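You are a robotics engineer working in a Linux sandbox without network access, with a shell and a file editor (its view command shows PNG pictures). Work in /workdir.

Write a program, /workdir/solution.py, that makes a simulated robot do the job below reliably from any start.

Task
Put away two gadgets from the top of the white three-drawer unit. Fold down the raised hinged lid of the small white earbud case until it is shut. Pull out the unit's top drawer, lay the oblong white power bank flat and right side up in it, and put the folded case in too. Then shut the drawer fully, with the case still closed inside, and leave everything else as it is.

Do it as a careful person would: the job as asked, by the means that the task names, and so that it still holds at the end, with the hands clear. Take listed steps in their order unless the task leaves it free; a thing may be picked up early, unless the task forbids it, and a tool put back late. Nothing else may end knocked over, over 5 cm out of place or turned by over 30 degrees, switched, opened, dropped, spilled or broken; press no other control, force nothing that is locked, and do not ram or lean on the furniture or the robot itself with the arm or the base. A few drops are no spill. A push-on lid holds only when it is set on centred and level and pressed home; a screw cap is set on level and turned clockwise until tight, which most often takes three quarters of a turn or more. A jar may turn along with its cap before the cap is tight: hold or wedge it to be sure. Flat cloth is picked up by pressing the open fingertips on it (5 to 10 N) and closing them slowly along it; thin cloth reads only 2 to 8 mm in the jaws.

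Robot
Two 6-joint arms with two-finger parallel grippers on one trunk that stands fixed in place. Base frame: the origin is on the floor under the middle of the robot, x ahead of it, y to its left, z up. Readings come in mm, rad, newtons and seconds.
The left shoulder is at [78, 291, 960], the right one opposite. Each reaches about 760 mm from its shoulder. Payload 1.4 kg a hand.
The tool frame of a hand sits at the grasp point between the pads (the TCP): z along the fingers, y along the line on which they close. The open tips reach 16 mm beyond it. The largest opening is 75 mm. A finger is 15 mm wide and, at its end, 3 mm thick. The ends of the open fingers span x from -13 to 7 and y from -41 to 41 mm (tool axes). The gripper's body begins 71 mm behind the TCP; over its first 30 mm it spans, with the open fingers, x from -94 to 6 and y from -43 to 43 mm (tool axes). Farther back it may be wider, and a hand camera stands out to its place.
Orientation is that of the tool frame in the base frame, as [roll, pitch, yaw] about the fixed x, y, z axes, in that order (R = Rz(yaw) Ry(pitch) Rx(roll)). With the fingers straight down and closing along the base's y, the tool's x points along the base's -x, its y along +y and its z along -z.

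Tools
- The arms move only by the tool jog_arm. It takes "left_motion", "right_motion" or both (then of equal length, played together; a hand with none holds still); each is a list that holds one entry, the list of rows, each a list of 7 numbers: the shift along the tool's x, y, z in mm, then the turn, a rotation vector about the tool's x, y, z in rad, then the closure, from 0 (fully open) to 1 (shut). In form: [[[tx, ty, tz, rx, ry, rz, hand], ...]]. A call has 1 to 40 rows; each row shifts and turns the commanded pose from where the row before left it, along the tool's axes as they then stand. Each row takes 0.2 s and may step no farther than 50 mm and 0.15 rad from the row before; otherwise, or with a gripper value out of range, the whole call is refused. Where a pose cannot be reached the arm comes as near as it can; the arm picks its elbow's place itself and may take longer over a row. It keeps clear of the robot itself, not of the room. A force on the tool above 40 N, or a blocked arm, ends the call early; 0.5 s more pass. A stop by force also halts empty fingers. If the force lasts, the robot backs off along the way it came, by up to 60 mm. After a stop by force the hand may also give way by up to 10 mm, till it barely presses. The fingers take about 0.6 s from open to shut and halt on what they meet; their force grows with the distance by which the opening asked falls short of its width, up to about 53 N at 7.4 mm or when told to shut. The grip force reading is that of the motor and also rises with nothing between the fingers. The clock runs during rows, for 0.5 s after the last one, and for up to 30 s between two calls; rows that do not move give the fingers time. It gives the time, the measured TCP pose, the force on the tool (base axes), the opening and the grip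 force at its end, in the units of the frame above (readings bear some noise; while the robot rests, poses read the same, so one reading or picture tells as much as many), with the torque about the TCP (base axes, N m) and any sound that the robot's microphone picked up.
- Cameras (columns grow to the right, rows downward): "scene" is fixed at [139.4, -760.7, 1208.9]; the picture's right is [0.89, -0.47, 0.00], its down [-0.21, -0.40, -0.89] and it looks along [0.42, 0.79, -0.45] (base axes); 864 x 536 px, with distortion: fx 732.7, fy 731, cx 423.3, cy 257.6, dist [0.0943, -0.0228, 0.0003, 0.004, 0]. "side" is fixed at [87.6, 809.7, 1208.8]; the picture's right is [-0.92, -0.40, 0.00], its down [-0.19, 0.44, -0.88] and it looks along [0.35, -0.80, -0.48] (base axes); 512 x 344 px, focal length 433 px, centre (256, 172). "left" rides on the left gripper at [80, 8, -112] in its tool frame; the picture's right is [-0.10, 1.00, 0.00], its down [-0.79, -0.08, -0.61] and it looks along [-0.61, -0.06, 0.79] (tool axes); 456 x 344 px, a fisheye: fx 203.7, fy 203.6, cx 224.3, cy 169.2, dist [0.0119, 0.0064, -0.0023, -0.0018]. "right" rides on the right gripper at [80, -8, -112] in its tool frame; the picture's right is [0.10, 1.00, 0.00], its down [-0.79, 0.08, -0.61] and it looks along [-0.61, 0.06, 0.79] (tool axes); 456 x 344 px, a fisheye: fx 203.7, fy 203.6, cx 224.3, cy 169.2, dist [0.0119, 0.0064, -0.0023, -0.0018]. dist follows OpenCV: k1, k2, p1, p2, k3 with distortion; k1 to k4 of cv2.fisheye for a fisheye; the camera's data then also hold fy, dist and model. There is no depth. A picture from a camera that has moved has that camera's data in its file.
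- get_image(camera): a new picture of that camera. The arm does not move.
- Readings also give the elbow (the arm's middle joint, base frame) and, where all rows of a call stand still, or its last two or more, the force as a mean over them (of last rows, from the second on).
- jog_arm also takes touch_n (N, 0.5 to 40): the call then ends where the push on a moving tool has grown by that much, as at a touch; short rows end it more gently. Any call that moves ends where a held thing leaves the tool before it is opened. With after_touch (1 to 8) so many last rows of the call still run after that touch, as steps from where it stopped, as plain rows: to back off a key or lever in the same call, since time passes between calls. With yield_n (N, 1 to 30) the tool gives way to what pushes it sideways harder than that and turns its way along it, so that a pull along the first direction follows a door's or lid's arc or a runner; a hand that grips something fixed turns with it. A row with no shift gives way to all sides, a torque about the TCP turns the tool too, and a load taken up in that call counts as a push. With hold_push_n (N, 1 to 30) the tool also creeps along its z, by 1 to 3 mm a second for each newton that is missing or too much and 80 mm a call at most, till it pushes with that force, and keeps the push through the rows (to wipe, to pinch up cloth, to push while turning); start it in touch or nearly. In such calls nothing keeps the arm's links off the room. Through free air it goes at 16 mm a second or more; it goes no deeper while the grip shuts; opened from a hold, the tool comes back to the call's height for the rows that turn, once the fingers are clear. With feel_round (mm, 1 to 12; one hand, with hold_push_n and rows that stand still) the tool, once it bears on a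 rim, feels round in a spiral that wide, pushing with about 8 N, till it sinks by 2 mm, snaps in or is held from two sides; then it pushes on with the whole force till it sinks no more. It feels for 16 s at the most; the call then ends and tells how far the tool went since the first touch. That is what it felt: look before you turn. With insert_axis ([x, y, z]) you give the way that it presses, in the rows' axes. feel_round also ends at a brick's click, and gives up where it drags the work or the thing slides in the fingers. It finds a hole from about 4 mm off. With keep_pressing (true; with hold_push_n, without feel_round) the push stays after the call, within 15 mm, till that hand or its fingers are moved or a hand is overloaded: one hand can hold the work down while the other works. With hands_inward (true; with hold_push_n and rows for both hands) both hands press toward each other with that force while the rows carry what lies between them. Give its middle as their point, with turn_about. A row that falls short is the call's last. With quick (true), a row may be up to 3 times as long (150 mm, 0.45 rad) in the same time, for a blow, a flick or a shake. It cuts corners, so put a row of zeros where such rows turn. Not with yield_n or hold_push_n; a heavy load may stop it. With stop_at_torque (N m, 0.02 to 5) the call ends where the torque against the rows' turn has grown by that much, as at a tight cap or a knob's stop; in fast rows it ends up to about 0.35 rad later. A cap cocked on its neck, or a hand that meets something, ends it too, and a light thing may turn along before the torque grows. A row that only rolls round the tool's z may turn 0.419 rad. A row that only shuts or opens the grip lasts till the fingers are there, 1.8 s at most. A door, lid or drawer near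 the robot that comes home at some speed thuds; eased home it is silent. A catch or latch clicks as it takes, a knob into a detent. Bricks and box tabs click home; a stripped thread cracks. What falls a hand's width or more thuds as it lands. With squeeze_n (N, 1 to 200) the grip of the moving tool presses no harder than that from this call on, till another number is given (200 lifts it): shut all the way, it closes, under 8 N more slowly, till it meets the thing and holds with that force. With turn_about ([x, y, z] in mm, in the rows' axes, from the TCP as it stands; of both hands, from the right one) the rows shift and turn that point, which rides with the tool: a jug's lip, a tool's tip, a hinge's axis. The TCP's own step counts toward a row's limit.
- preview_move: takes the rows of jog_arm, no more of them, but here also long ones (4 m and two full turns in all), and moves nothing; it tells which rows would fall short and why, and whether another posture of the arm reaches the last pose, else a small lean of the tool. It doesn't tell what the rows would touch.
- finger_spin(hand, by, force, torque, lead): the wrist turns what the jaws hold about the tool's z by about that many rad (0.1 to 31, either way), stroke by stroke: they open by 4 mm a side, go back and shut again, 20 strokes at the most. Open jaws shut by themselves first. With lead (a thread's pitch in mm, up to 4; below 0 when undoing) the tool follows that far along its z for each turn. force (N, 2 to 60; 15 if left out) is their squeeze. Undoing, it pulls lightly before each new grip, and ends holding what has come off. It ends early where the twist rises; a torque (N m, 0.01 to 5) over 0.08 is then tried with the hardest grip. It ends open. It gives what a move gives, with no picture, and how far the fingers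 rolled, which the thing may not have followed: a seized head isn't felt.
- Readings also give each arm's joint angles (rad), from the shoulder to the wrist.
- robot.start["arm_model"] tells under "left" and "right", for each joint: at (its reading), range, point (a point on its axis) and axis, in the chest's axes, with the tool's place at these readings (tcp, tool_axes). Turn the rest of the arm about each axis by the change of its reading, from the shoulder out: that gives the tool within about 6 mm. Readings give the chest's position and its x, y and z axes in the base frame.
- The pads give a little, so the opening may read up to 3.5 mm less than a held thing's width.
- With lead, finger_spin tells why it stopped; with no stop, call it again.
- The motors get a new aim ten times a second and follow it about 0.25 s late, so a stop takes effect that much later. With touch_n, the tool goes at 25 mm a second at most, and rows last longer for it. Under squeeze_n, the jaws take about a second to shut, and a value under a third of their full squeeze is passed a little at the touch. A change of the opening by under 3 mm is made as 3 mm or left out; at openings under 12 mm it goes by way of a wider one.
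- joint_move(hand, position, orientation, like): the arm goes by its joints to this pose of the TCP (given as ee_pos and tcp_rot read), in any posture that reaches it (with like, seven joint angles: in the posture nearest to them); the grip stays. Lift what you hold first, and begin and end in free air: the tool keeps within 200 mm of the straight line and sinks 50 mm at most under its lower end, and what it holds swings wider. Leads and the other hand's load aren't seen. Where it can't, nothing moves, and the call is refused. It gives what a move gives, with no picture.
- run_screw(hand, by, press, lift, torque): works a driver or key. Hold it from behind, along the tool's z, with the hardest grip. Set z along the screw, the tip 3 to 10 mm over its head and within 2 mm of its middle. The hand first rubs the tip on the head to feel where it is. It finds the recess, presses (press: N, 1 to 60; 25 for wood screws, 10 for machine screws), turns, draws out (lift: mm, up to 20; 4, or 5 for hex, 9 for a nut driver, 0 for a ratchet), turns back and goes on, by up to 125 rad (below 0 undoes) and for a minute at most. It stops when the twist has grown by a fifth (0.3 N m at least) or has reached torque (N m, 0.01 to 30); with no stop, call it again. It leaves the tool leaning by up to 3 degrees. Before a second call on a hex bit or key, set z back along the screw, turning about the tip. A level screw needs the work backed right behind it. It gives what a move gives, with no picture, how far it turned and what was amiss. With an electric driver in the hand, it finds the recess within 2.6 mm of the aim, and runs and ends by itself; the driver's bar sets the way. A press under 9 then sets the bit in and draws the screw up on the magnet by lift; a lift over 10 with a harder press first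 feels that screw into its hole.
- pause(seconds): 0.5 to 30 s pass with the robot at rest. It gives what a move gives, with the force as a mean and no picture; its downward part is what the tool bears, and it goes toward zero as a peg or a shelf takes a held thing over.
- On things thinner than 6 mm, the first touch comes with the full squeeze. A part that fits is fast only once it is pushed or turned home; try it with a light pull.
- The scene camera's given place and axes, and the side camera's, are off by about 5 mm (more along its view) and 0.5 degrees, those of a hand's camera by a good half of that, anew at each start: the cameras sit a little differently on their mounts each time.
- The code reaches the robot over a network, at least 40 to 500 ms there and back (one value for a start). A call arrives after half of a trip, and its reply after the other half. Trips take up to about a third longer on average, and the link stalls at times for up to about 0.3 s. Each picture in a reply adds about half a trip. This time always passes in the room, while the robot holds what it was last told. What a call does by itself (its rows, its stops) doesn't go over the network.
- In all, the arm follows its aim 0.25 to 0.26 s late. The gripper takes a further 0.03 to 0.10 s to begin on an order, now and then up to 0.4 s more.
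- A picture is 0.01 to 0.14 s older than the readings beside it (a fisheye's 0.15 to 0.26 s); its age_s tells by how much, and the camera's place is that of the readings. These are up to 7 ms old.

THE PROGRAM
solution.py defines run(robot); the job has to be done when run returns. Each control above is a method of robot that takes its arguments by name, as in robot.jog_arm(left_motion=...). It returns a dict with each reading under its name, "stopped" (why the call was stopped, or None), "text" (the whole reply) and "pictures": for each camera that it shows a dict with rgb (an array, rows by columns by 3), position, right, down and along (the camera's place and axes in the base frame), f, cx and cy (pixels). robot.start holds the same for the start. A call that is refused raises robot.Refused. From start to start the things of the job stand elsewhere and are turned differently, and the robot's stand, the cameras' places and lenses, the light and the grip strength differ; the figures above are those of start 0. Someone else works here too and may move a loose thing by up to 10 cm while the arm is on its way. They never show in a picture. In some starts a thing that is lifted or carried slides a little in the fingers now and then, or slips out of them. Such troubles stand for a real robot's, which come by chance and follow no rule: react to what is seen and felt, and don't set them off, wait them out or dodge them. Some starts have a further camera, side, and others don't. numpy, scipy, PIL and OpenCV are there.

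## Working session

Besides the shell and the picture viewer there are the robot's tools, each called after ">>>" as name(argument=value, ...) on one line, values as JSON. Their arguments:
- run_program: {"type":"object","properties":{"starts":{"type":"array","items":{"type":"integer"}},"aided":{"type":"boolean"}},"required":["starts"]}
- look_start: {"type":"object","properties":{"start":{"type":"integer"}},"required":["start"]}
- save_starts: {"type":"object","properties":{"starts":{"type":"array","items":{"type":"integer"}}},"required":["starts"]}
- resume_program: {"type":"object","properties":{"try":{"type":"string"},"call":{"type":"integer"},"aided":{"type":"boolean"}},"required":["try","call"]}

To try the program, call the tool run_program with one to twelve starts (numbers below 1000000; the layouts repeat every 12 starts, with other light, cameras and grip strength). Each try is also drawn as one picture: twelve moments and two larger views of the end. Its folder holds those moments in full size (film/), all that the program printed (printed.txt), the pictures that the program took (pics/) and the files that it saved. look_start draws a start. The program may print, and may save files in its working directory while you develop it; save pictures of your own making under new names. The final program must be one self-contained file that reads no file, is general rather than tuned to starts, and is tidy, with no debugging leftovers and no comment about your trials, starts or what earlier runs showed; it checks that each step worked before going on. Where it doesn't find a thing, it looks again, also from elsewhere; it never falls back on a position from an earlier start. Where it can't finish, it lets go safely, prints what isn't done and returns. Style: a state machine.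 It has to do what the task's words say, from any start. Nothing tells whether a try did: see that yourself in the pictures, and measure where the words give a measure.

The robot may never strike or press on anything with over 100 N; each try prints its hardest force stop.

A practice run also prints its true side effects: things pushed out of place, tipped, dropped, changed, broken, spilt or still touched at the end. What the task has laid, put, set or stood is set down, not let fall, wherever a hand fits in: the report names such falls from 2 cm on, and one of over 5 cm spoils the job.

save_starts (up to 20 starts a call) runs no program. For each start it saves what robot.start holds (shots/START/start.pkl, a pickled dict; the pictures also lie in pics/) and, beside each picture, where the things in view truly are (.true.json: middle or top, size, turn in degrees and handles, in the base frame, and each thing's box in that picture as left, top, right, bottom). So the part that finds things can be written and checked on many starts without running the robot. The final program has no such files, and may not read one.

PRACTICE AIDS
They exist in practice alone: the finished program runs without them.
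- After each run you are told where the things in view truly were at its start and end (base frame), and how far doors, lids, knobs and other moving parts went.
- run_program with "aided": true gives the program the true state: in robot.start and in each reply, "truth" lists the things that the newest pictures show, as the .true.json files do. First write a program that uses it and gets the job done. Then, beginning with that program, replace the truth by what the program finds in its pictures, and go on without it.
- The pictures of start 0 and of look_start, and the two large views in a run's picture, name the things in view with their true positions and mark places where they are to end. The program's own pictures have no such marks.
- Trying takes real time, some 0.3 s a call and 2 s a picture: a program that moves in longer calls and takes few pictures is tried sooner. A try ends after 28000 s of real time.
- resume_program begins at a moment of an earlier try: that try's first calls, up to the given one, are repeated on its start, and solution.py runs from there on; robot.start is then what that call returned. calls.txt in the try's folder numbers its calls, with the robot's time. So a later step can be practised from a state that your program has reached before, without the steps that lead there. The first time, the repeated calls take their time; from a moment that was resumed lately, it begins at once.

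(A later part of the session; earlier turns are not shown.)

View /workdir/view/sc0.png

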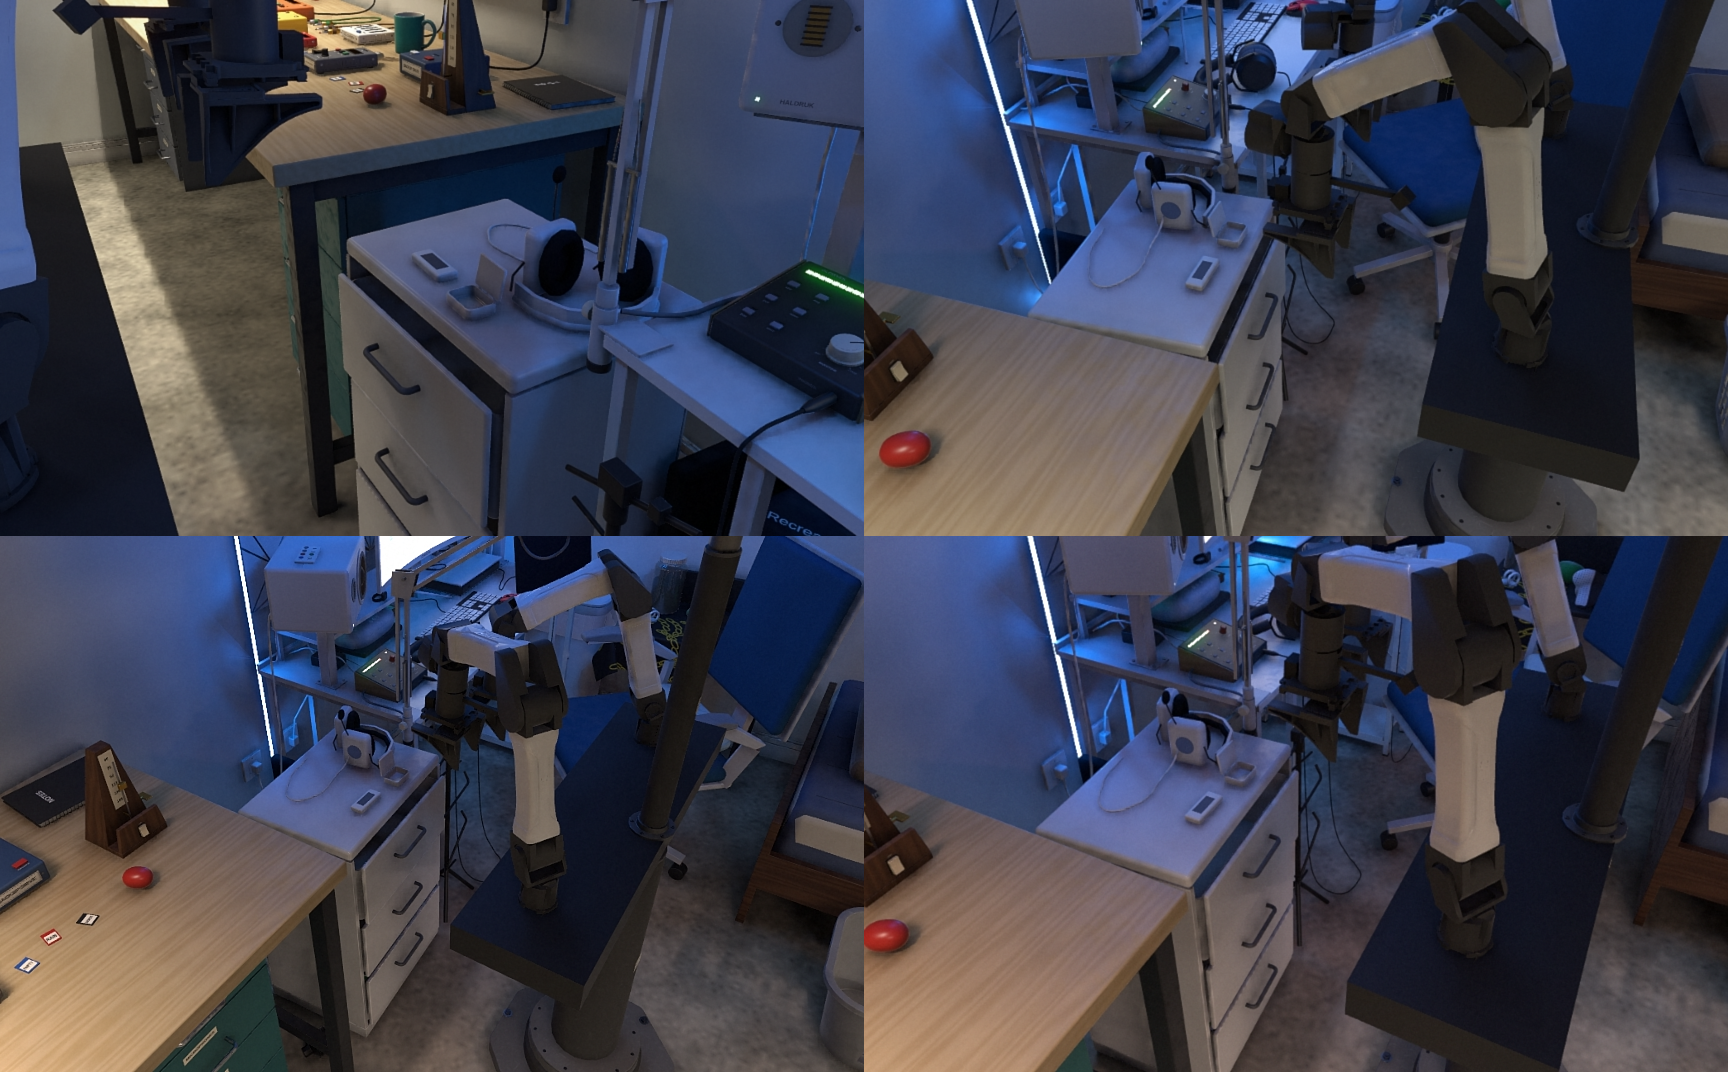

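View /workdir/view/sc1.png

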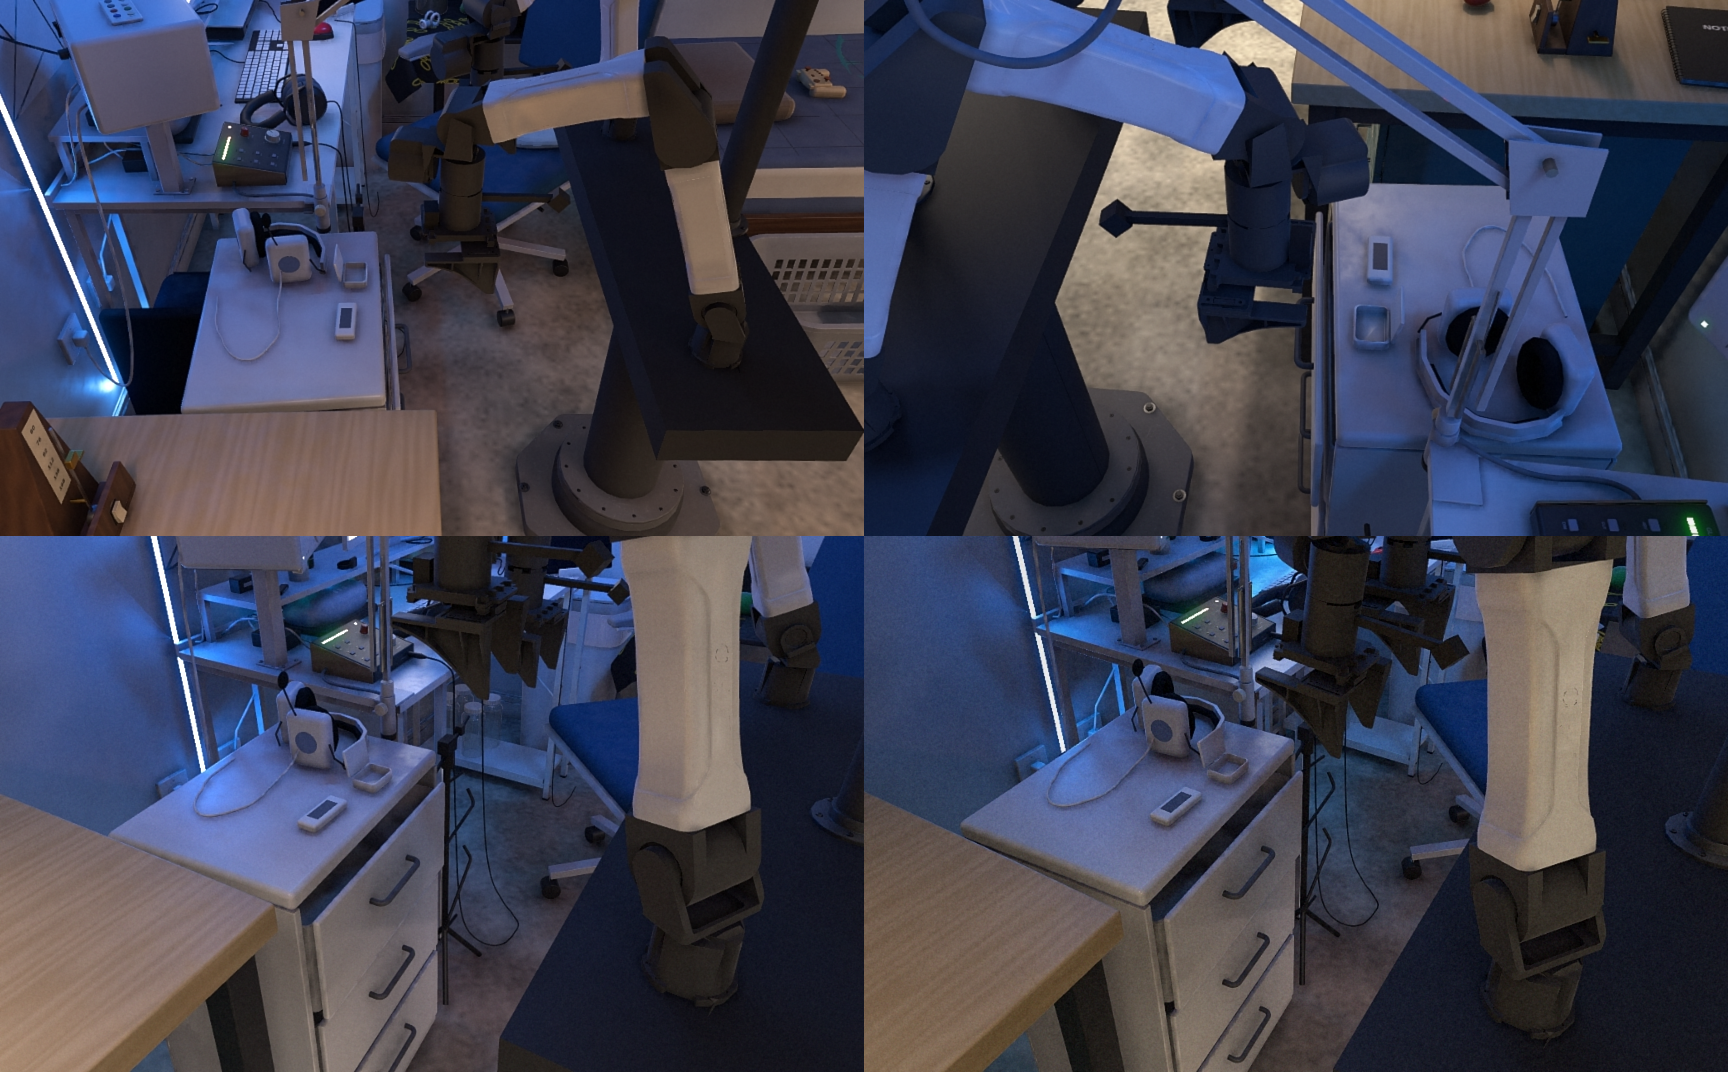

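View /workdir/view/sc2.png

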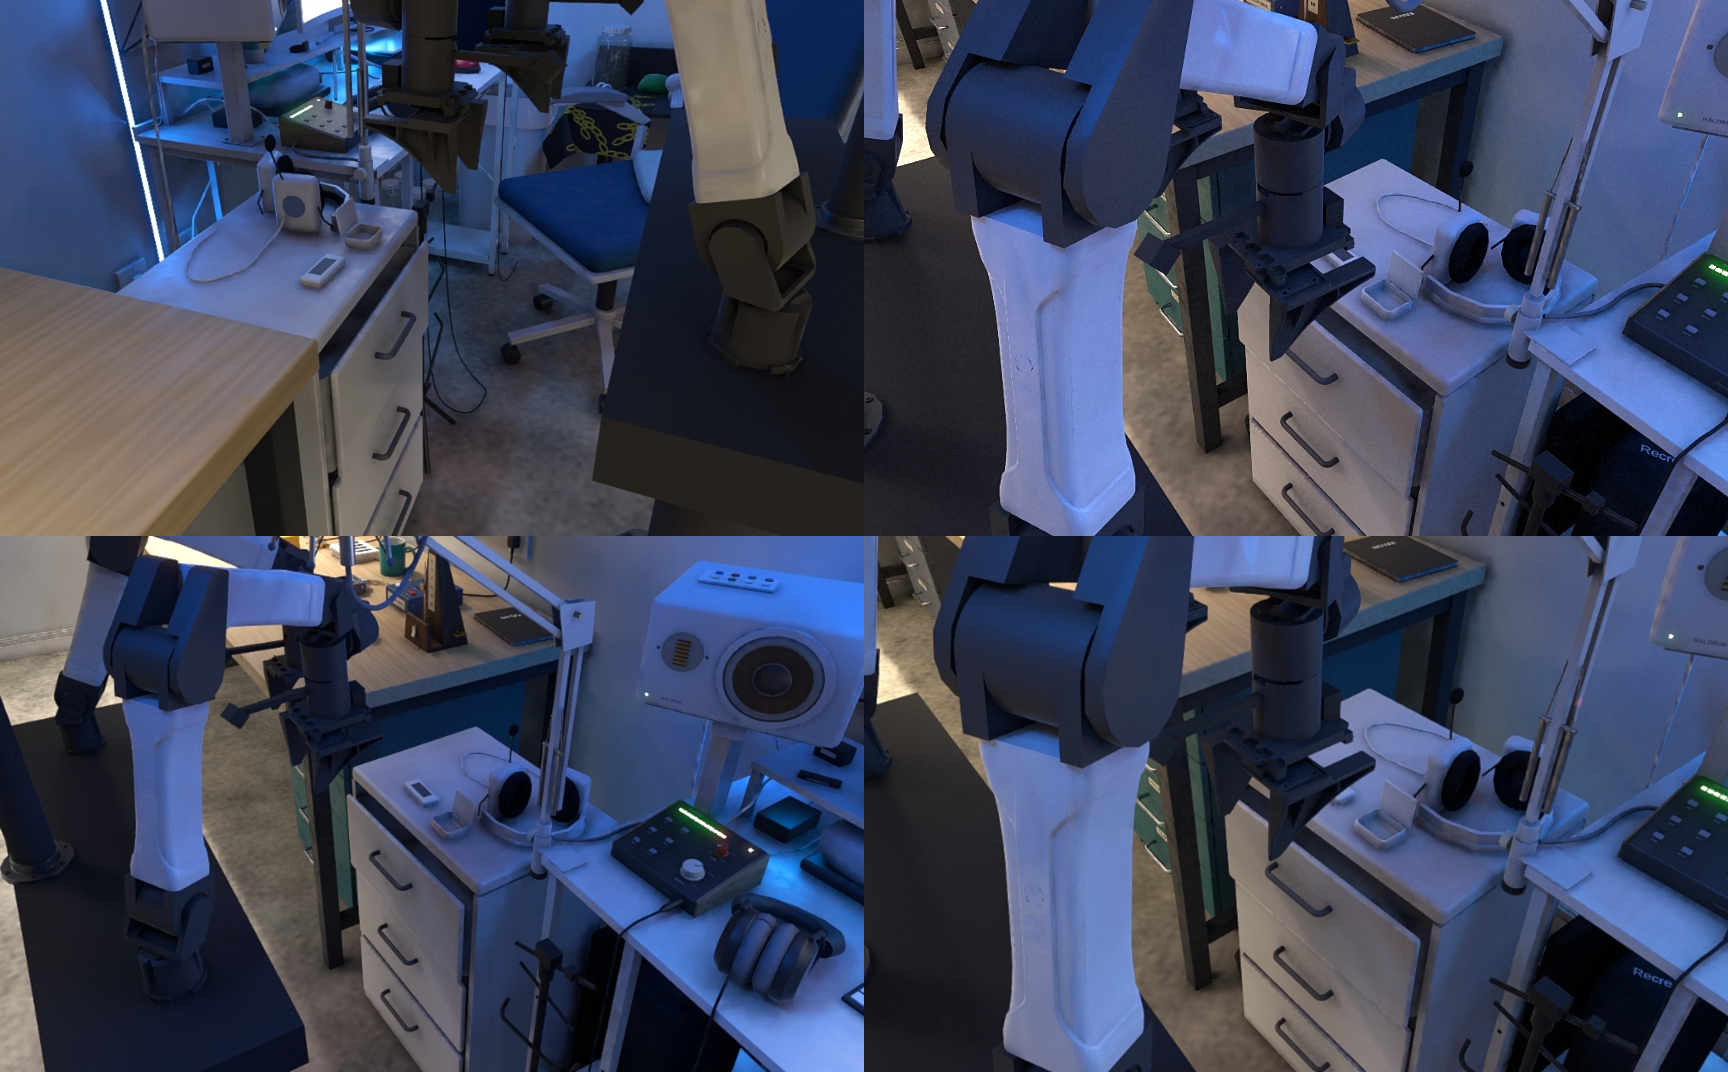

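```bash
cd /workdir; python3 -c "
import cv2, numpy as np
def g(im): return np.clip(255*(im/255.)**0.6,0,255).astype(np.uint8)
ims=[g(cv2.imread(f'shots/{i}/pics/000_{c}.png')) for i in range(6) for c in ['left','right']]
cv2.imwrite('view/h0.png',np.vstack([np.hstack(ims[4*k:4*k+4]) for k in range(3)]))
a=cv2.imread('shots/0/pics/000_scene.png')[190:536,320:680]
b=cv2.imread('shots/6/pics/000_scene.png')[110:456,120:480]
cv2.imwrite('view/z.png',cv2.resize(g(np.hstack([a,b])),None,fx=2.6,fy=2.6,interpolation=cv2.INTER_CUBIC))
"
```

```text
(no output)
```

View /workdir/view/h0.png

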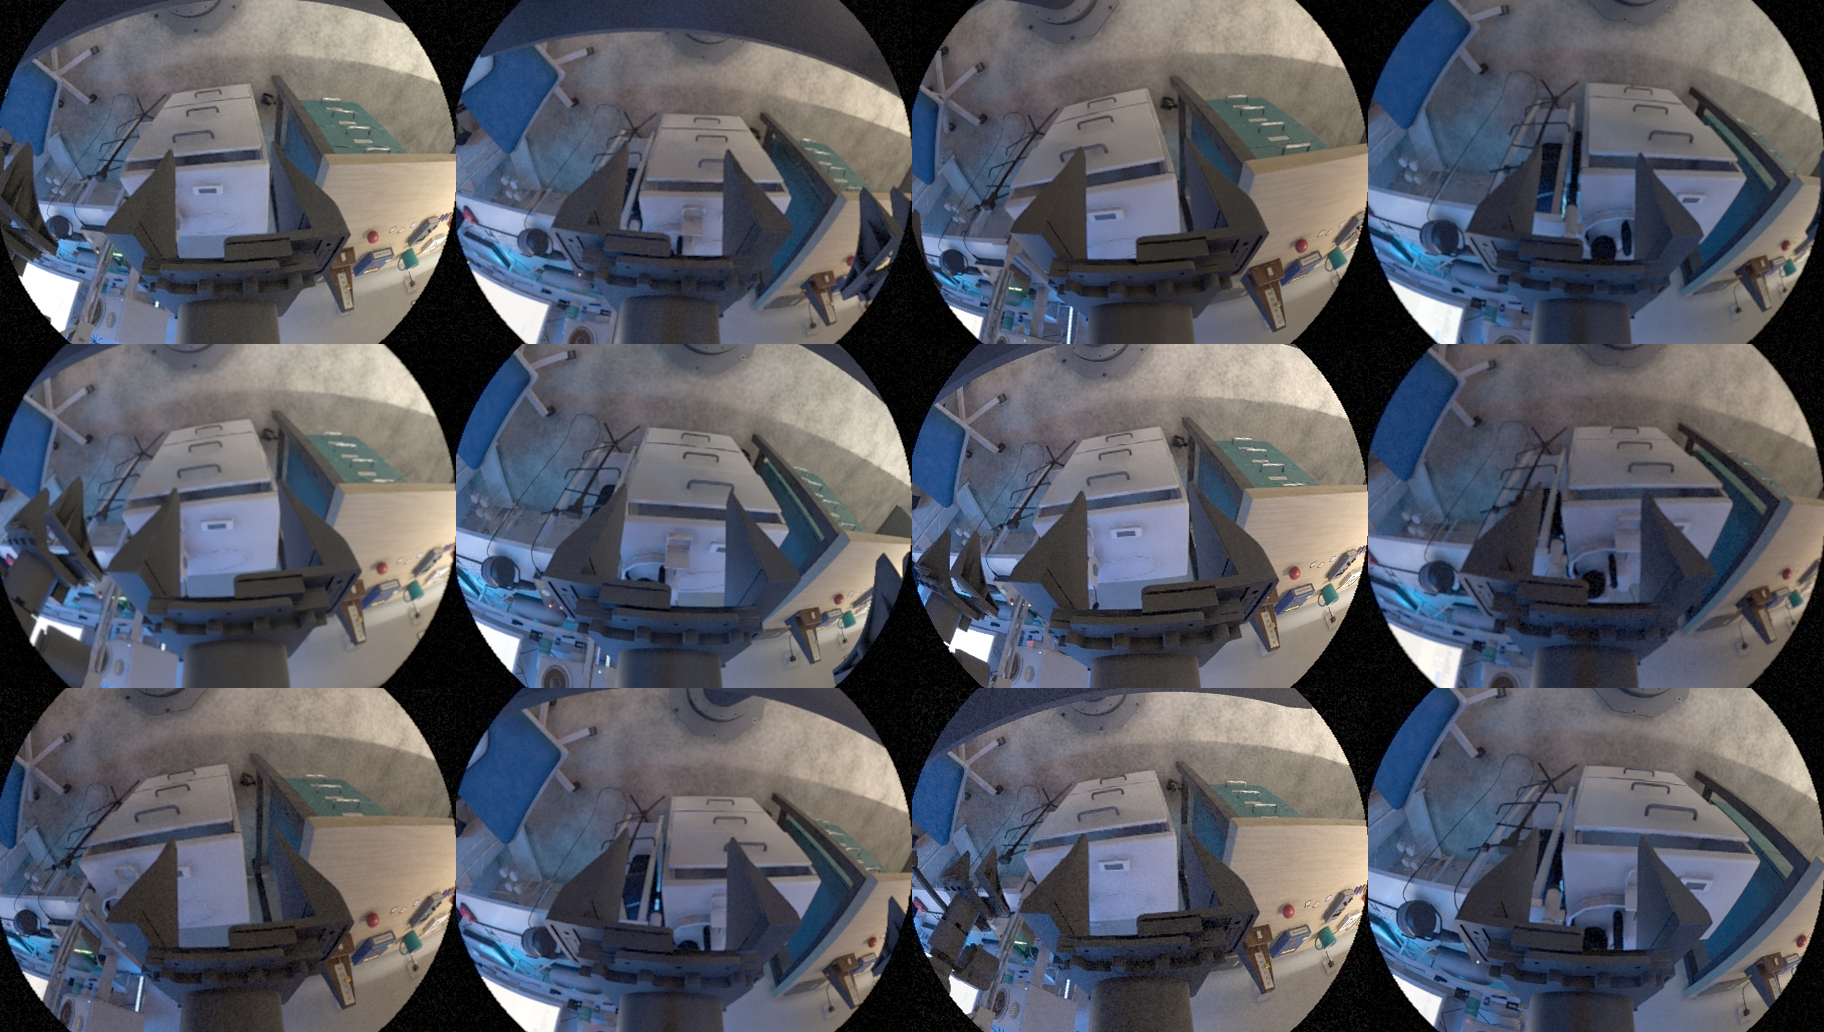

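View /workdir/view/z.png

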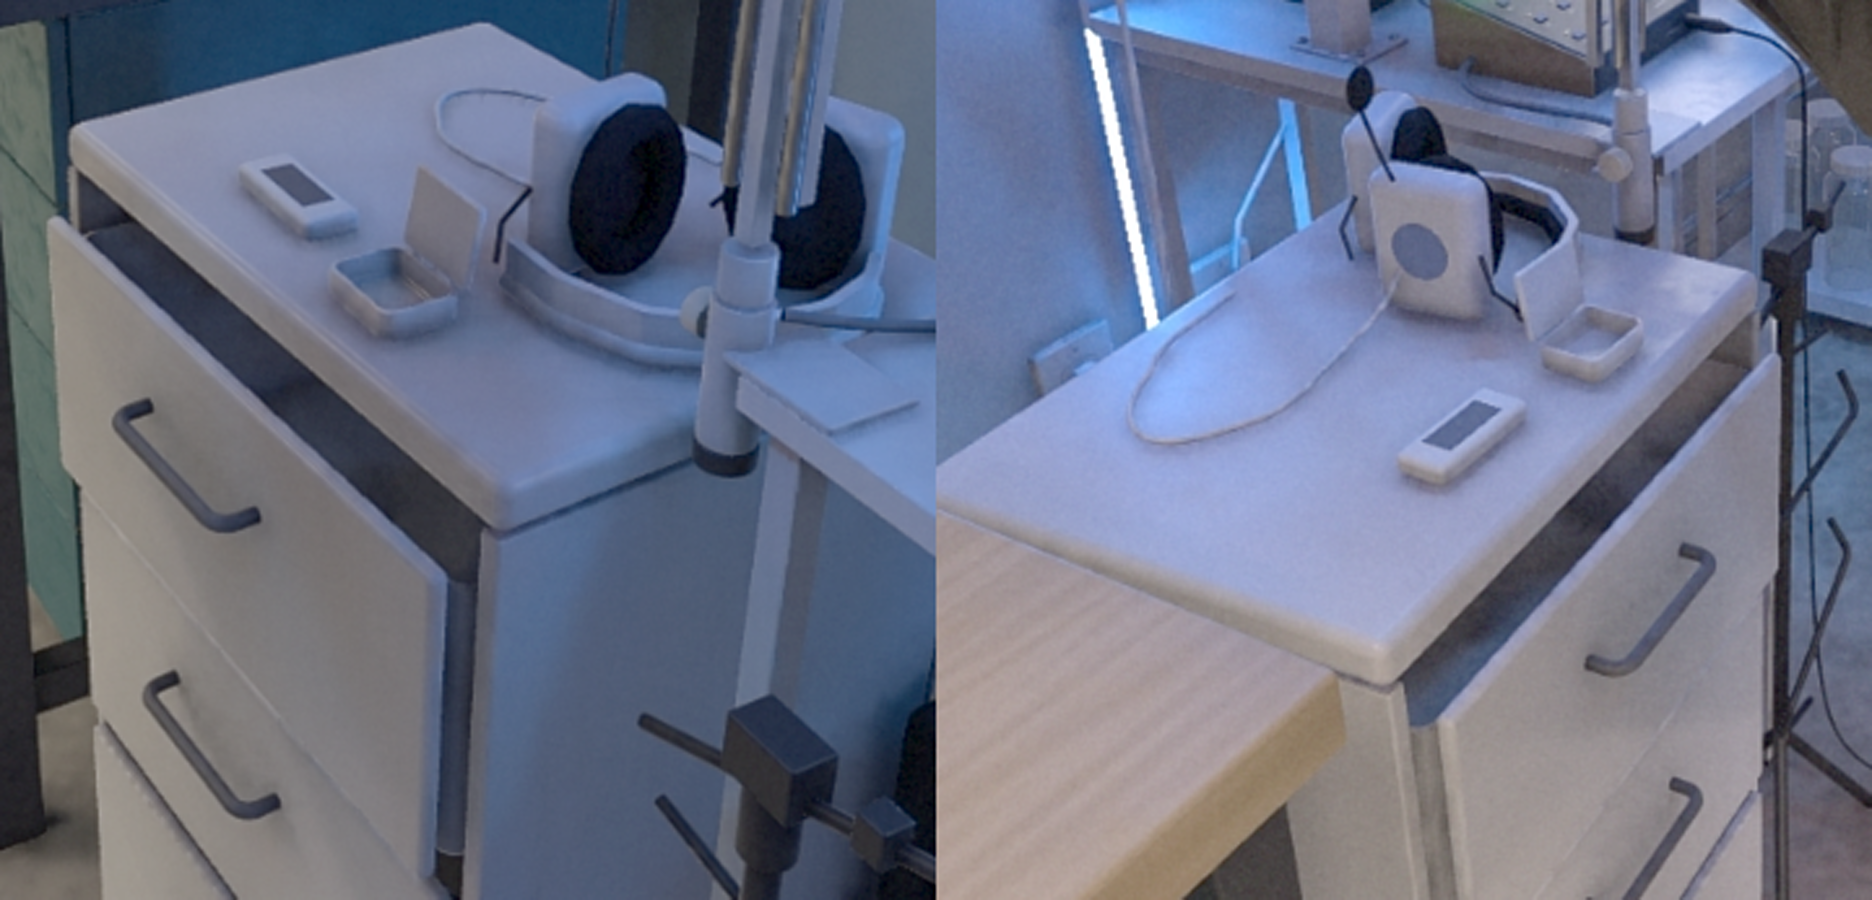

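```bash
mkdir -p /workdir/dev && cd /workdir && cat > dev/lib.py <<'EOF'
import numpy as np, cv2, pickle, json
from scipy.spatial.transform import Rotation as Rot
def project(cam, P, pos=None, R=None):
    if R is None: R=np.array([cam['right'],cam['down'],cam['along']],float).T
    if pos is None: pos=np.array(cam['position'],float)
    q=(np.atleast_2d(P)-pos)@R
    x,y,z=q[...,0],q[...,1],q[...,2]
    m=cam.get('model'); fy=cam.get('fy',cam['f'])
    if m=='fisheye':
        r=np.hypot(x,y)+1e-9; th=np.arctan2(r,z); k=cam['dist']; t2=th*th
        d=th*(1+t2*(k[0]+t2*(k[1]+t2*(k[2]+t2*k[3]))))
        u,v=x/r*d,y/r*d
    else:
        u,v=x/z,y/z
        if m=='radial':
            k1,k2,p1,p2,k3=cam['dist']; r2=u*u+v*v; s=1+r2*(k1+r2*(k2+r2*k3))
            u,v=u*s+2*p1*u*v+p2*(r2+2*u*u), v*s+p1*(r2+2*v*v)+2*p2*u*v
    return np.stack([cam['f']*u+cam['cx'],fy*v+cam['cy']],-1)
def ray(cam,uv):
    uv=np.atleast_2d(np.array(uv,float)); fy=cam.get('fy',cam['f'])
    K=np.array([[cam['f'],0,cam['cx']],[0,fy,cam['cy']],[0,0,1]])
    m=cam.get('model')
    if m=='fisheye': n=cv2.fisheye.undistortPoints(uv[:,None],K,np.array(cam['dist'],float))[:,0]
    else: n=cv2.undistortPoints(uv[:,None],K,np.array(cam.get('dist',[0,0,0,0,0]),float))[:,0]
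    d=np.c_[n,np.ones(len(n))]; R=np.array([cam['right'],cam['down'],cam['along']],float).T
    d=d@R.T
    return d/np.linalg.norm(d,axis=1,keepdims=True)
def start(i): return pickle.load(open(f'/workdir/shots/{i}/start.pkl','rb'))
def gam(im,g=0.6): return np.clip(255*(im/255.)**g,0,255).astype(np.uint8)
def boxpts(c,s,yaw):
    R=Rot.from_euler('z',yaw,degrees=True).as_matrix()
    g=np.array([[a,b,d] for a in(-.5,.5) for b in(-.5,.5) for d in(-.5,.5)])*s
    return g@R.T+c
EOF
cat > dev/t1.py <<'EOF'
from lib import *
np.set_printoptions(precision=1,suppress=True,linewidth=150)
for i in range(12):
    s=start(i)
    for c in ['scene','side','left','right']:
        t=json.load(open(f'/workdir/shots/{i}/pics/000_{c}.true.json'))['things']
        cam=s['pictures'][c]; out=[]
        for o in t:
            if o['name'] in('white power bank','earbud case'):
                p=project(cam,boxpts(o['centre'],o['size'],o['yaw']))
                b=np.array(o['box']); d=(b[:2]+b[2:])/2-(p.min(0)+p.max(0))/2
                out.append(np.degrees(d/cam['f']))
        print(i,c,out, cam['position'] if c=='side' else '')
EOF
cd dev; python3 t1.py
```

```text
0 scene [array([ 0. , -0.1]), array([-0. , -0.1])] 
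0 side [array([0. , 0.1]), array([ 0., -0.])] [  87.6  809.7 1208.8]Traceback (most recent call last):
  File "/workdir/dev/t1.py", line 11, in <module>
    b=np.array(o['box']); d=(b[:2]+b[2:])/2-(p.min(0)+p.max(0))/2
               ~^^^^^^^
KeyError: 'box'
```

>>> save_starts(starts=[12,13,14,15,16,17,18,19,20,21,22,23,100,1001,5002,77777,123456,999999,424242,31337])

```text
shots/12: start.pkl, pics/000_scene.true.json, pics/000_right.true.json, pics/000_left.true.json, pics/000_side.true.json
shots/13: start.pkl, pics/000_scene.true.json, pics/000_right.true.json, pics/000_left.true.json, pics/000_side.true.json
shots/14: start.pkl, pics/000_scene.true.json, pics/000_right.true.json, pics/000_left.true.json, pics/000_side.true.json
shots/15: start.pkl, pics/000_scene.true.json, pics/000_right.true.json, pics/000_left.true.json, pics/000_side.true.json
shots/16: start.pkl, pics/000_scene.true.json, pics/000_right.true.json, pics/000_left.true.json, pics/000_side.true.json
shots/17: start.pkl, pics/000_scene.true.json, pics/000_right.true.json, pics/000_left.true.json, pics/000_side.true.json
shots/18: start.pkl, pics/000_scene.true.json, pics/000_right.true.json, pics/000_left.true.json, pics/000_side.true.json
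shots/19: start.pkl, pics/000_scene.true.json, pics/000_right.true.json, pics/000_left.true.json, pics/000_side.true.json
shots/20: start.pkl, pics/000_scene.true.json, pics/000_right.true.json, pics/000_left.true.json, pics/000_side.true.json
shots/21: start.pkl, pics/000_scene.true.json, pics/000_right.true.json, pics/000_left.true.json, pics/000_side.true.json
shots/22: start.pkl, pics/000_scene.true.json, pics/000_right.true.json, pics/000_left.true.json, pics/000_side.true.json
shots/23: start.pkl, pics/000_scene.true.json, pics/000_right.true.json, pics/000_left.true.json, pics/000_side.true.json
shots/100: start.pkl, pics/000_scene.true.json, pics/000_right.true.json, pics/000_left.true.json, pics/000_side.true.json
shots/1001: start.pkl, pics/000_scene.true.json, pics/000_right.true.json, pics/000_left.true.json, pics/000_side.true.json
shots/5002: start.pkl, pics/000_scene.true.json, pics/000_right.true.json, pics/000_left.true.json, pics/000_side.true.json
start 77777: the simulator could not run this start; take another
shots/123456: start.pkl, pics/000_scene.true.json, pics/000_right.true.json, pics/000_left.true.json, pics/000_side.true.json
shots/999999: start.pkl, pics/000_scene.true.json, pics/000_right.true.json, pics/000_left.true.json, pics/000_side.true.json
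shots/424242: start.pkl, pics/000_scene.true.json, pics/000_right.true.json, pics/000_left.true.json, pics/000_side.true.json
shots/31337: start.pkl, pics/000_scene.true.json, pics/000_right.true.json, pics/000_left.true.json, pics/000_side.true.json
```

```bash
cd /workdir/dev; cat ../shots/0/pics/000_left.true.json; echo; cat > t1.py <<'EOF'
from lib import *
import os
np.set_printoptions(precision=1,suppress=True,linewidth=150)
for i in sorted(map(int,os.listdir('../shots'))):
    if not os.path.exists(f'../shots/{i}/start.pkl'): continue
    s=start(i); d={}
    for c in s['pictures']:
        for o in json.load(open(f'/workdir/shots/{i}/pics/000_{c}.true.json'))['things']:
            d[o['name']+('T' if 'top' in o else '')]=o
    g=lambda n,k: d.get(n,{}).get(k)
    print(i,i%12,len(s['pictures']),g('white power bank','centre'),g('white power bank','yaw'),g('earbud case','centre'),g('earbud case','yaw'),g('earbud case lid','now'),g('white unit top drawer','handles'),g('white unit top drawer','now'),s['pictures']['scene']['position'],s['pictures']['scene']['f'],s['pictures']['left']['f'],s['pictures']['side']['position'] if 'side' in s['pictures'] else None)
EOF
python3 t1.py
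```

```text
{"time_s": 0.0, "things": [{"name": "earbud case lid", "centre": [619.0, -40.0, 741.0], "handles": [[624.0, -40.0, 763.0]], "moves": "turns", "axis": [0.0, 1.0, 0.0], "pivot": [613.0, -40.0, 718.0], "now": 100.0, "shut_open": [0.0, 100.0]}, {"name": "white unit top drawer", "centre": [625.0, 31.0, 531.0], "handles": [[491.0, 33.0, 585.0]], "moves": "slides", "axis": [-1.0, -0.06, 0.0], "now": 12.0, "shut_open": [0.0, 240.0], "box": [126, 116, 261, 170]}, {"name": "white power bank", "centre": [600.0, 80.0, 707.0], "size": [85.0, 35.0, 14.0], "yaw": -90.0, "tilt": 0, "foot_top_z": [700.0, 714.0], "box": [192, 183, 224, 195]}, {"name": "white unit top drawer", "top": [688.0, 35.0, 464.0], "size": [380.0, 280.0], "yaw": -86.0}, {"name": "earbud case", "centre": [590.0, -40.0, 709.0], "size": [60.0, 46.0, 18.0], "yaw": -90.0, "tilt": 0, "foot_top_z": [700.0, 718.0]}, {"name": "microphone arm lower link", "centre": [671.0, -210.0, 990.0], "handles": [[663.0, -211.0, 969.0]], "moves": "turns", "axis": [-0.08, 1.0, 0.0], "pivot": [665.0, -209.0, 785.0], "now": -0.0, "shut_open": [-10.0, 25.0], "box": [29, 222, 145, 368]}]}
0 0 4 [600.0, 80.0, 707.0] -90.0 [590.0, -40.0, 709.0] -90.0 100.0 [[491.0, 33.0, 585.0]] 12.0 [ 139.4 -760.7 1208.9] 732.7 203.7 [  87.6  809.7 1208.8]
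1 1 4 [600.0, 130.0, 707.0] -90.0 [590.0, 10.0, 709.0] -90.0 100.0 [[491.0, 83.0, 585.0]] 12.0 [ 131.3 1038.7 1572.4] 732.7 203.7 [ 381.5 -608.5 1423.9]
2 2 4 [600.0, 80.0, 707.0] -90.0 [590.0, -40.0, 709.0] -90.0 100.0 [[491.0, 33.0, 585.0]] 12.0 [-251.6 1185.5 1817.7] 732.7 203.7 [  49.1  684.2 1347.8]
3 3 4 [600.0, 80.0, 707.0] -90.0 [590.0, -40.0, 709.0] -90.0 100.0 [[491.0, 33.0, 585.0]] 12.0 [ -20.3  950.9 1573.8] 732.7 203.7 [-232.  -739.3 1573.9]
4 4 4 [600.0, 80.0, 707.0] -90.0 [590.0, -40.0, 709.0] -90.0 100.0 [[491.0, 33.0, 585.0]] 12.0 [ 488.2 1003.8 1636.4] 732.7 203.7 [ 132.4 -608.9 1398.8]
5 5 4 [550.0, 80.0, 707.0] -90.0 [540.0, -40.0, 709.0] -90.0 100.0 [[441.0, 33.0, 585.0]] 12.0 [ 475.3 -600.6 1466.9] 732.7 203.7 [ 270.8  900.6 1730.6]
6 6 4 [600.0, 80.0, 707.0] -90.0 [590.0, -40.0, 709.0] -90.0 100.0 [[491.0, 33.0, 585.0]] 12.0 [  44.6  745.1 1272.3] 685.3 203.7 [ 215.3 -745.7 1272.4]
7 7 4 [600.0, 80.0, 707.0] -90.0 [590.0, -40.0, 709.0] -90.0 100.0 [[491.0, 33.0, 585.0]] 12.0 [  40.8  707.1 1316.8] 691.9 203.7 [-251.5 1201.1 1800.9]
8 8 4 [600.0, 80.0, 707.0] -90.0 [590.0, -40.0, 709.0] -90.0 100.0 [[491.0, 33.0, 585.0]] 12.0 [ 145.9  841.1 1195.7] 666.0 203.7 [  75.8 -741.9 1195.8]
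9 9 4 [600.0, 80.0, 707.0] -90.0 [590.0, -40.0, 709.0] -90.0 100.0 [[491.0, 33.0, 585.0]] 12.0 [  45.6 -572.8 1387. ] 732.7 203.7 [ 286.8  742.8 1387.1]
10 10 4 [600.0, 80.0, 707.0] -90.0 [590.0, -40.0, 709.0] -90.0 100.0 [[491.0, 33.0, 585.0]] 12.0 [  11.1 -945.2 1515.5] 732.7 203.7 [  48.1 1030.5 1515.4]
11 11 4 [600.0, 80.0, 707.0] -90.0 [590.0, -40.0, 709.0] -90.0 100.0 [[491.0, 33.0, 585.0]] 12.0 [  31.1 -567.7 1382.9] 732.7 203.7 [ 637.2 1004.6 1614.7]
12 0 4 [600.0, 80.0, 707.0] -90.0 [590.0, -40.0, 709.0] -90.0 100.0 [[491.0, 33.0, 585.0]] 12.0 [  70.6  884.1 1682.3] 732.7 203.7 [ 171.2 -641.6 1382.8]
13 1 4 [600.0, 130.0, 707.0] -90.0 [590.0, 10.0, 709.0] -90.0 100.0 [[491.0, 83.0, 585.0]] 12.0 [-197.3 1364.2 1697.3] 732.7 203.7 [ 183.  -680.  1279.7]
14 2 4 [600.0, 80.0, 707.0] -90.0 [590.0, -40.0, 709.0] -90.0 100.0 [[491.0, 33.0, 585.0]] 12.0 [  91.   712.8 1332.1] 683.5 203.7 [-137.5 1162.1 1897.1]
15 3 4 [600.0, 80.0, 707.0] -90.0 [590.0, -40.0, 709.0] -90.0 100.0 [[491.0, 33.0, 585.0]] 12.0 [ 114.8 -686.8 1302.8] 732.7 203.7 [ -135.1 -1244.4  1737.7]
16 4 4 [600.0, 80.0, 707.0] -90.0 [590.0, -40.0, 709.0] -90.0 100.0 [[491.0, 33.0, 585.0]] 12.0 [  89.1  669.5 1371.5] 690.5 203.7 [ 542.9 -966.8 1600.1]
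17 5 4 [550.0, 80.0, 707.0] -90.0 [540.0, -40.0, 709.0] -90.0 100.0 [[441.0, 33.0, 585.0]] 12.0 [  29.8  806.5 1206.1] 674.9 203.7 [  96.5 -765.5 1206.2]
18 6 4 [600.0, 80.0, 707.0] -90.0 [590.0, -40.0, 709.0] -90.0 100.0 [[491.0, 33.0, 585.0]] 12.0 [  44.3  713.1 1312.2] 690.9 203.7 [ 234.2 -738.9 1289.4]
19 7 4 [600.0, 80.0, 707.0] -90.0 [590.0, -40.0, 709.0] -90.0 100.0 [[491.0, 33.0, 585.0]] 12.0 [ -30.   702.  1267.6] 698.9 203.7 [ 298.4 -767.8 1267.6]
20 8 4 [600.0, 80.0, 707.0] -90.0 [590.0, -40.0, 709.0] -90.0 100.0 [[491.0, 33.0, 585.0]] 12.0 [ 561.9 -642.3 1424.3] 732.7 203.7 [ 315.4  712.4 1424.5]
21 9 4 [600.0, 80.0, 707.0] -90.0 [590.0, -40.0, 709.0] -90.0 100.0 [[491.0, 33.0, 585.0]] 12.0 [-209.2 1275.8 1741.3] 732.7 203.7 [  73.   735.2 1304.7]
22 10 4 [600.0, 80.0, 707.0] -90.0 [590.0, -40.0, 709.0] -90.0 100.0 [[491.0, 33.0, 585.0]] 12.0 [ 576.2 -540.5 1509.4] 732.7 203.7 [-110.3 -858.3 2104.3]
23 11 4 [600.0, 80.0, 707.0] -90.0 [590.0, -40.0, 709.0] -90.0 100.0 [[491.0, 33.0, 585.0]] 12.0 [  36.7  667.5 1357.3] 701.0 203.7 [-292.6 1185.9 1790. ]
100 4 4 [600.0, 80.0, 707.0] -90.0 [590.0, -40.0, 709.0] -90.0 100.0 [[491.0, 33.0, 585.0]] 12.0 [  54.2 -985.7 1485.1] 732.7 203.7 [ 107.9  765.5 1287.5]
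1001 5 4 [550.0, 80.0, 707.0] -90.0 [540.0, -40.0, 709.0] -90.0 100.0 [[441.0, 33.0, 585.0]] 12.0 [ -71.3  817.7 1699.4] 732.7 203.7 [ 483.4 -644.7 1426.5]
5002 10 4 [600.0, 80.0, 707.0] -90.0 [590.0, -40.0, 709.0] -90.0 100.0 [[491.0, 33.0, 585.0]] 12.0 [ -14.9 -592.  1326.4] 732.7 203.7 [  613.2 -1052.4  1469.3]
31337 5 4 [550.0, 80.0, 707.0] -90.0 [540.0, -40.0, 709.0] -90.0 100.0 [[441.0, 33.0, 585.0]] 12.0 [  76.8  813.7 1229.3] 670.5 203.7 [  58.9 -736.  1229.4]
123456 0 4 [600.0, 80.0, 707.0] -90.0 [590.0, -40.0, 709.0] -90.0 100.0 [[491.0, 33.0, 585.0]] 12.0 [  40.1 -633.2 1320.7] 732.7 203.7 [ 243.1  808.6 1293.3]
424242 6 4 [600.0, 80.0, 707.0] -90.0 [590.0, -40.0, 709.0] -90.0 100.0 [[491.0, 33.0, 585.0]] 12.0 [  -3.4 1188.  1938.6] 732.7 203.7 [ 189.2  685.5 1416.2]
999999 3 4 [600.0, 80.0, 707.0] -90.0 [590.0, -40.0, 709.0] -90.0 100.0 [[491.0, 33.0, 585.0]] 12.0 [ 249.1  640.3 1474.9] 732.7 203.7 [ 382.  -596.8 1474.7]
```

```bash
cd /workdir/dev; cat > t2.py <<'EOF'
from lib import *
import os
np.set_printoptions(precision=1,suppress=True,linewidth=150)
for i in range(24):
    s=start(i); line=f'{i:3d}'
    for c in ['scene','side','left','right']:
        t=json.load(open(f'/workdir/shots/{i}/pics/000_{c}.true.json'))['things']
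        cam=s['pictures'][c]; out=[]
        for o in t:
            if o['name'] in('white power bank','earbud case') and 'box' in o:
                p=project(cam,boxpts(o['centre'],o['size'],o['yaw']))
                b=np.array(o['box']); d=(b[:2]+b[2:])/2-(p.min(0)+p.max(0))/2
                out.append(np.degrees(d/cam['f']))
        line+=f' {c} {np.mean(out,0) if out else None}'
    print(line)
EOF
python3 t2.py
python3 - <<'EOF'
import sys; sys.path.insert(0,'/workdir/dev')
from lib import *
ims=[]
for i,c in [(0,'scene'),(6,'scene'),(4,'scene'),(5,'scene')]:
    s=start(i); cam=s['pictures'][c]; im=gam(cam['rgb'][...,::-1].copy())
    dx=-50 if i==5 else 0
    for P in ([600+dx,80,714],[491+dx,33,585],[590+dx,-40,718]):
        p=project(cam,P)[0]; cv2.circle(im,tuple(np.round(p).astype(int)),2,(0,0,255),-1)
    ims.append(im)
cv2.imwrite('/workdir/view/a.png',np.vstack([np.hstack(ims[:2]),np.hstack(ims[2:])]))
EOF
```

```text
  0 scene [ 0.  -0.1] side [0. 0.] left [ 1.4 -2.8] right [3.2 3.5]
  1 scene [-0.   0.1] side [-0.1  0.1] left [-0.1  0.4] right [-0.9 -0.9]
  2 scene [ 0.2 -0.1] side [-0.1 -0.1] left [ 0.2 -3.1] right [-5.2 -1.5]
  3 scene [-0.   0.1] side [-0.2  0.4] left [ 1.6 -1.1] right [ 1.7 -1.3]
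  4 scene [-0.3  0.3] side [-0.   0.3] left [ 0.2 -0.3] right [1.4 2.6]
  5 scene [-0.4  0. ] side [-0.1  0.2] left [-0.6 -0.2] right [-0.   0.5]
  6 scene [0.6 0.3] side [ 0.1 -0. ] left [-0.8  0.4] right [ 1.6 -0.8]
  7 scene [-0.2 -0.4] side [-0.3  0. ] left [ 2.4 -3.2] right [ 1.5 -0.2]
  8 scene [ 0.5 -0. ] side [ 0.2 -0.3] left [ 0.6 -0.9] right [-1.7  0.1]
  9 scene [-0.2  0.1] side [-0.2  0.1] left [-0.3 -3.7] right [0.6 1. ]
 10 scene [-0.4 -0.1] side [0.1 0. ] left [-1.   1.2] right [-5.  -2.5]
 11 scene [0.6 0. ] side [-0.1  0. ] left [-1.2  0.7] right [0.7 1.7]
 12 scene [-0.5  0.1] side [-0.1 -0. ] left [ 1.3 -3. ] right [1.4 2.6]
 13 scene [0.  0.1] side [0.5 0.2] left [-0.4  0.5] right [-0.4 -1.4]
 14 scene [-0.1  0.2] side [0.1 0.4] left [-1.2 -3.2] right [-4.4 -1.1]
 15 scene [0.4 0.4] side [ 0.2 -0.3] left [ 0.  -1.2] right [ 0.8 -0.1]
 16 scene [ 0.1 -0.2] side [0.2 0.5] left [-1.5 -0.3] right [2.  1.4]
 17 scene [-0.   0.2] side [0.4 0.1] left [0.1 0.7] right [0.  0.7]
 18 scene [ 0.5 -0.2] side [0.1 0. ] left [-1.2  0. ] right [-2.  -1.4]
 19 scene [ 0.3 -0.2] side [-0.1  0.1] left [ 0.6 -3.3] right [1.3 0. ]
 20 scene [ 0.2 -0.2] side [0.1 0. ] left [ 0.4 -0.2] right [-0.4 -0.2]
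 21 scene [-0.9  0.1] side [-0.5  0. ] left [-0.7 -2.5] right [2.3 0.7]
 22 scene [ 0.1 -0.3] side [0.2 0.2] left [1.5 1.3] right [-3.6 -2.2]
 23 scene [0.3 0.3] side [-0.   0.1] left [-2.6  1.8] right [1.8 0.7]
```

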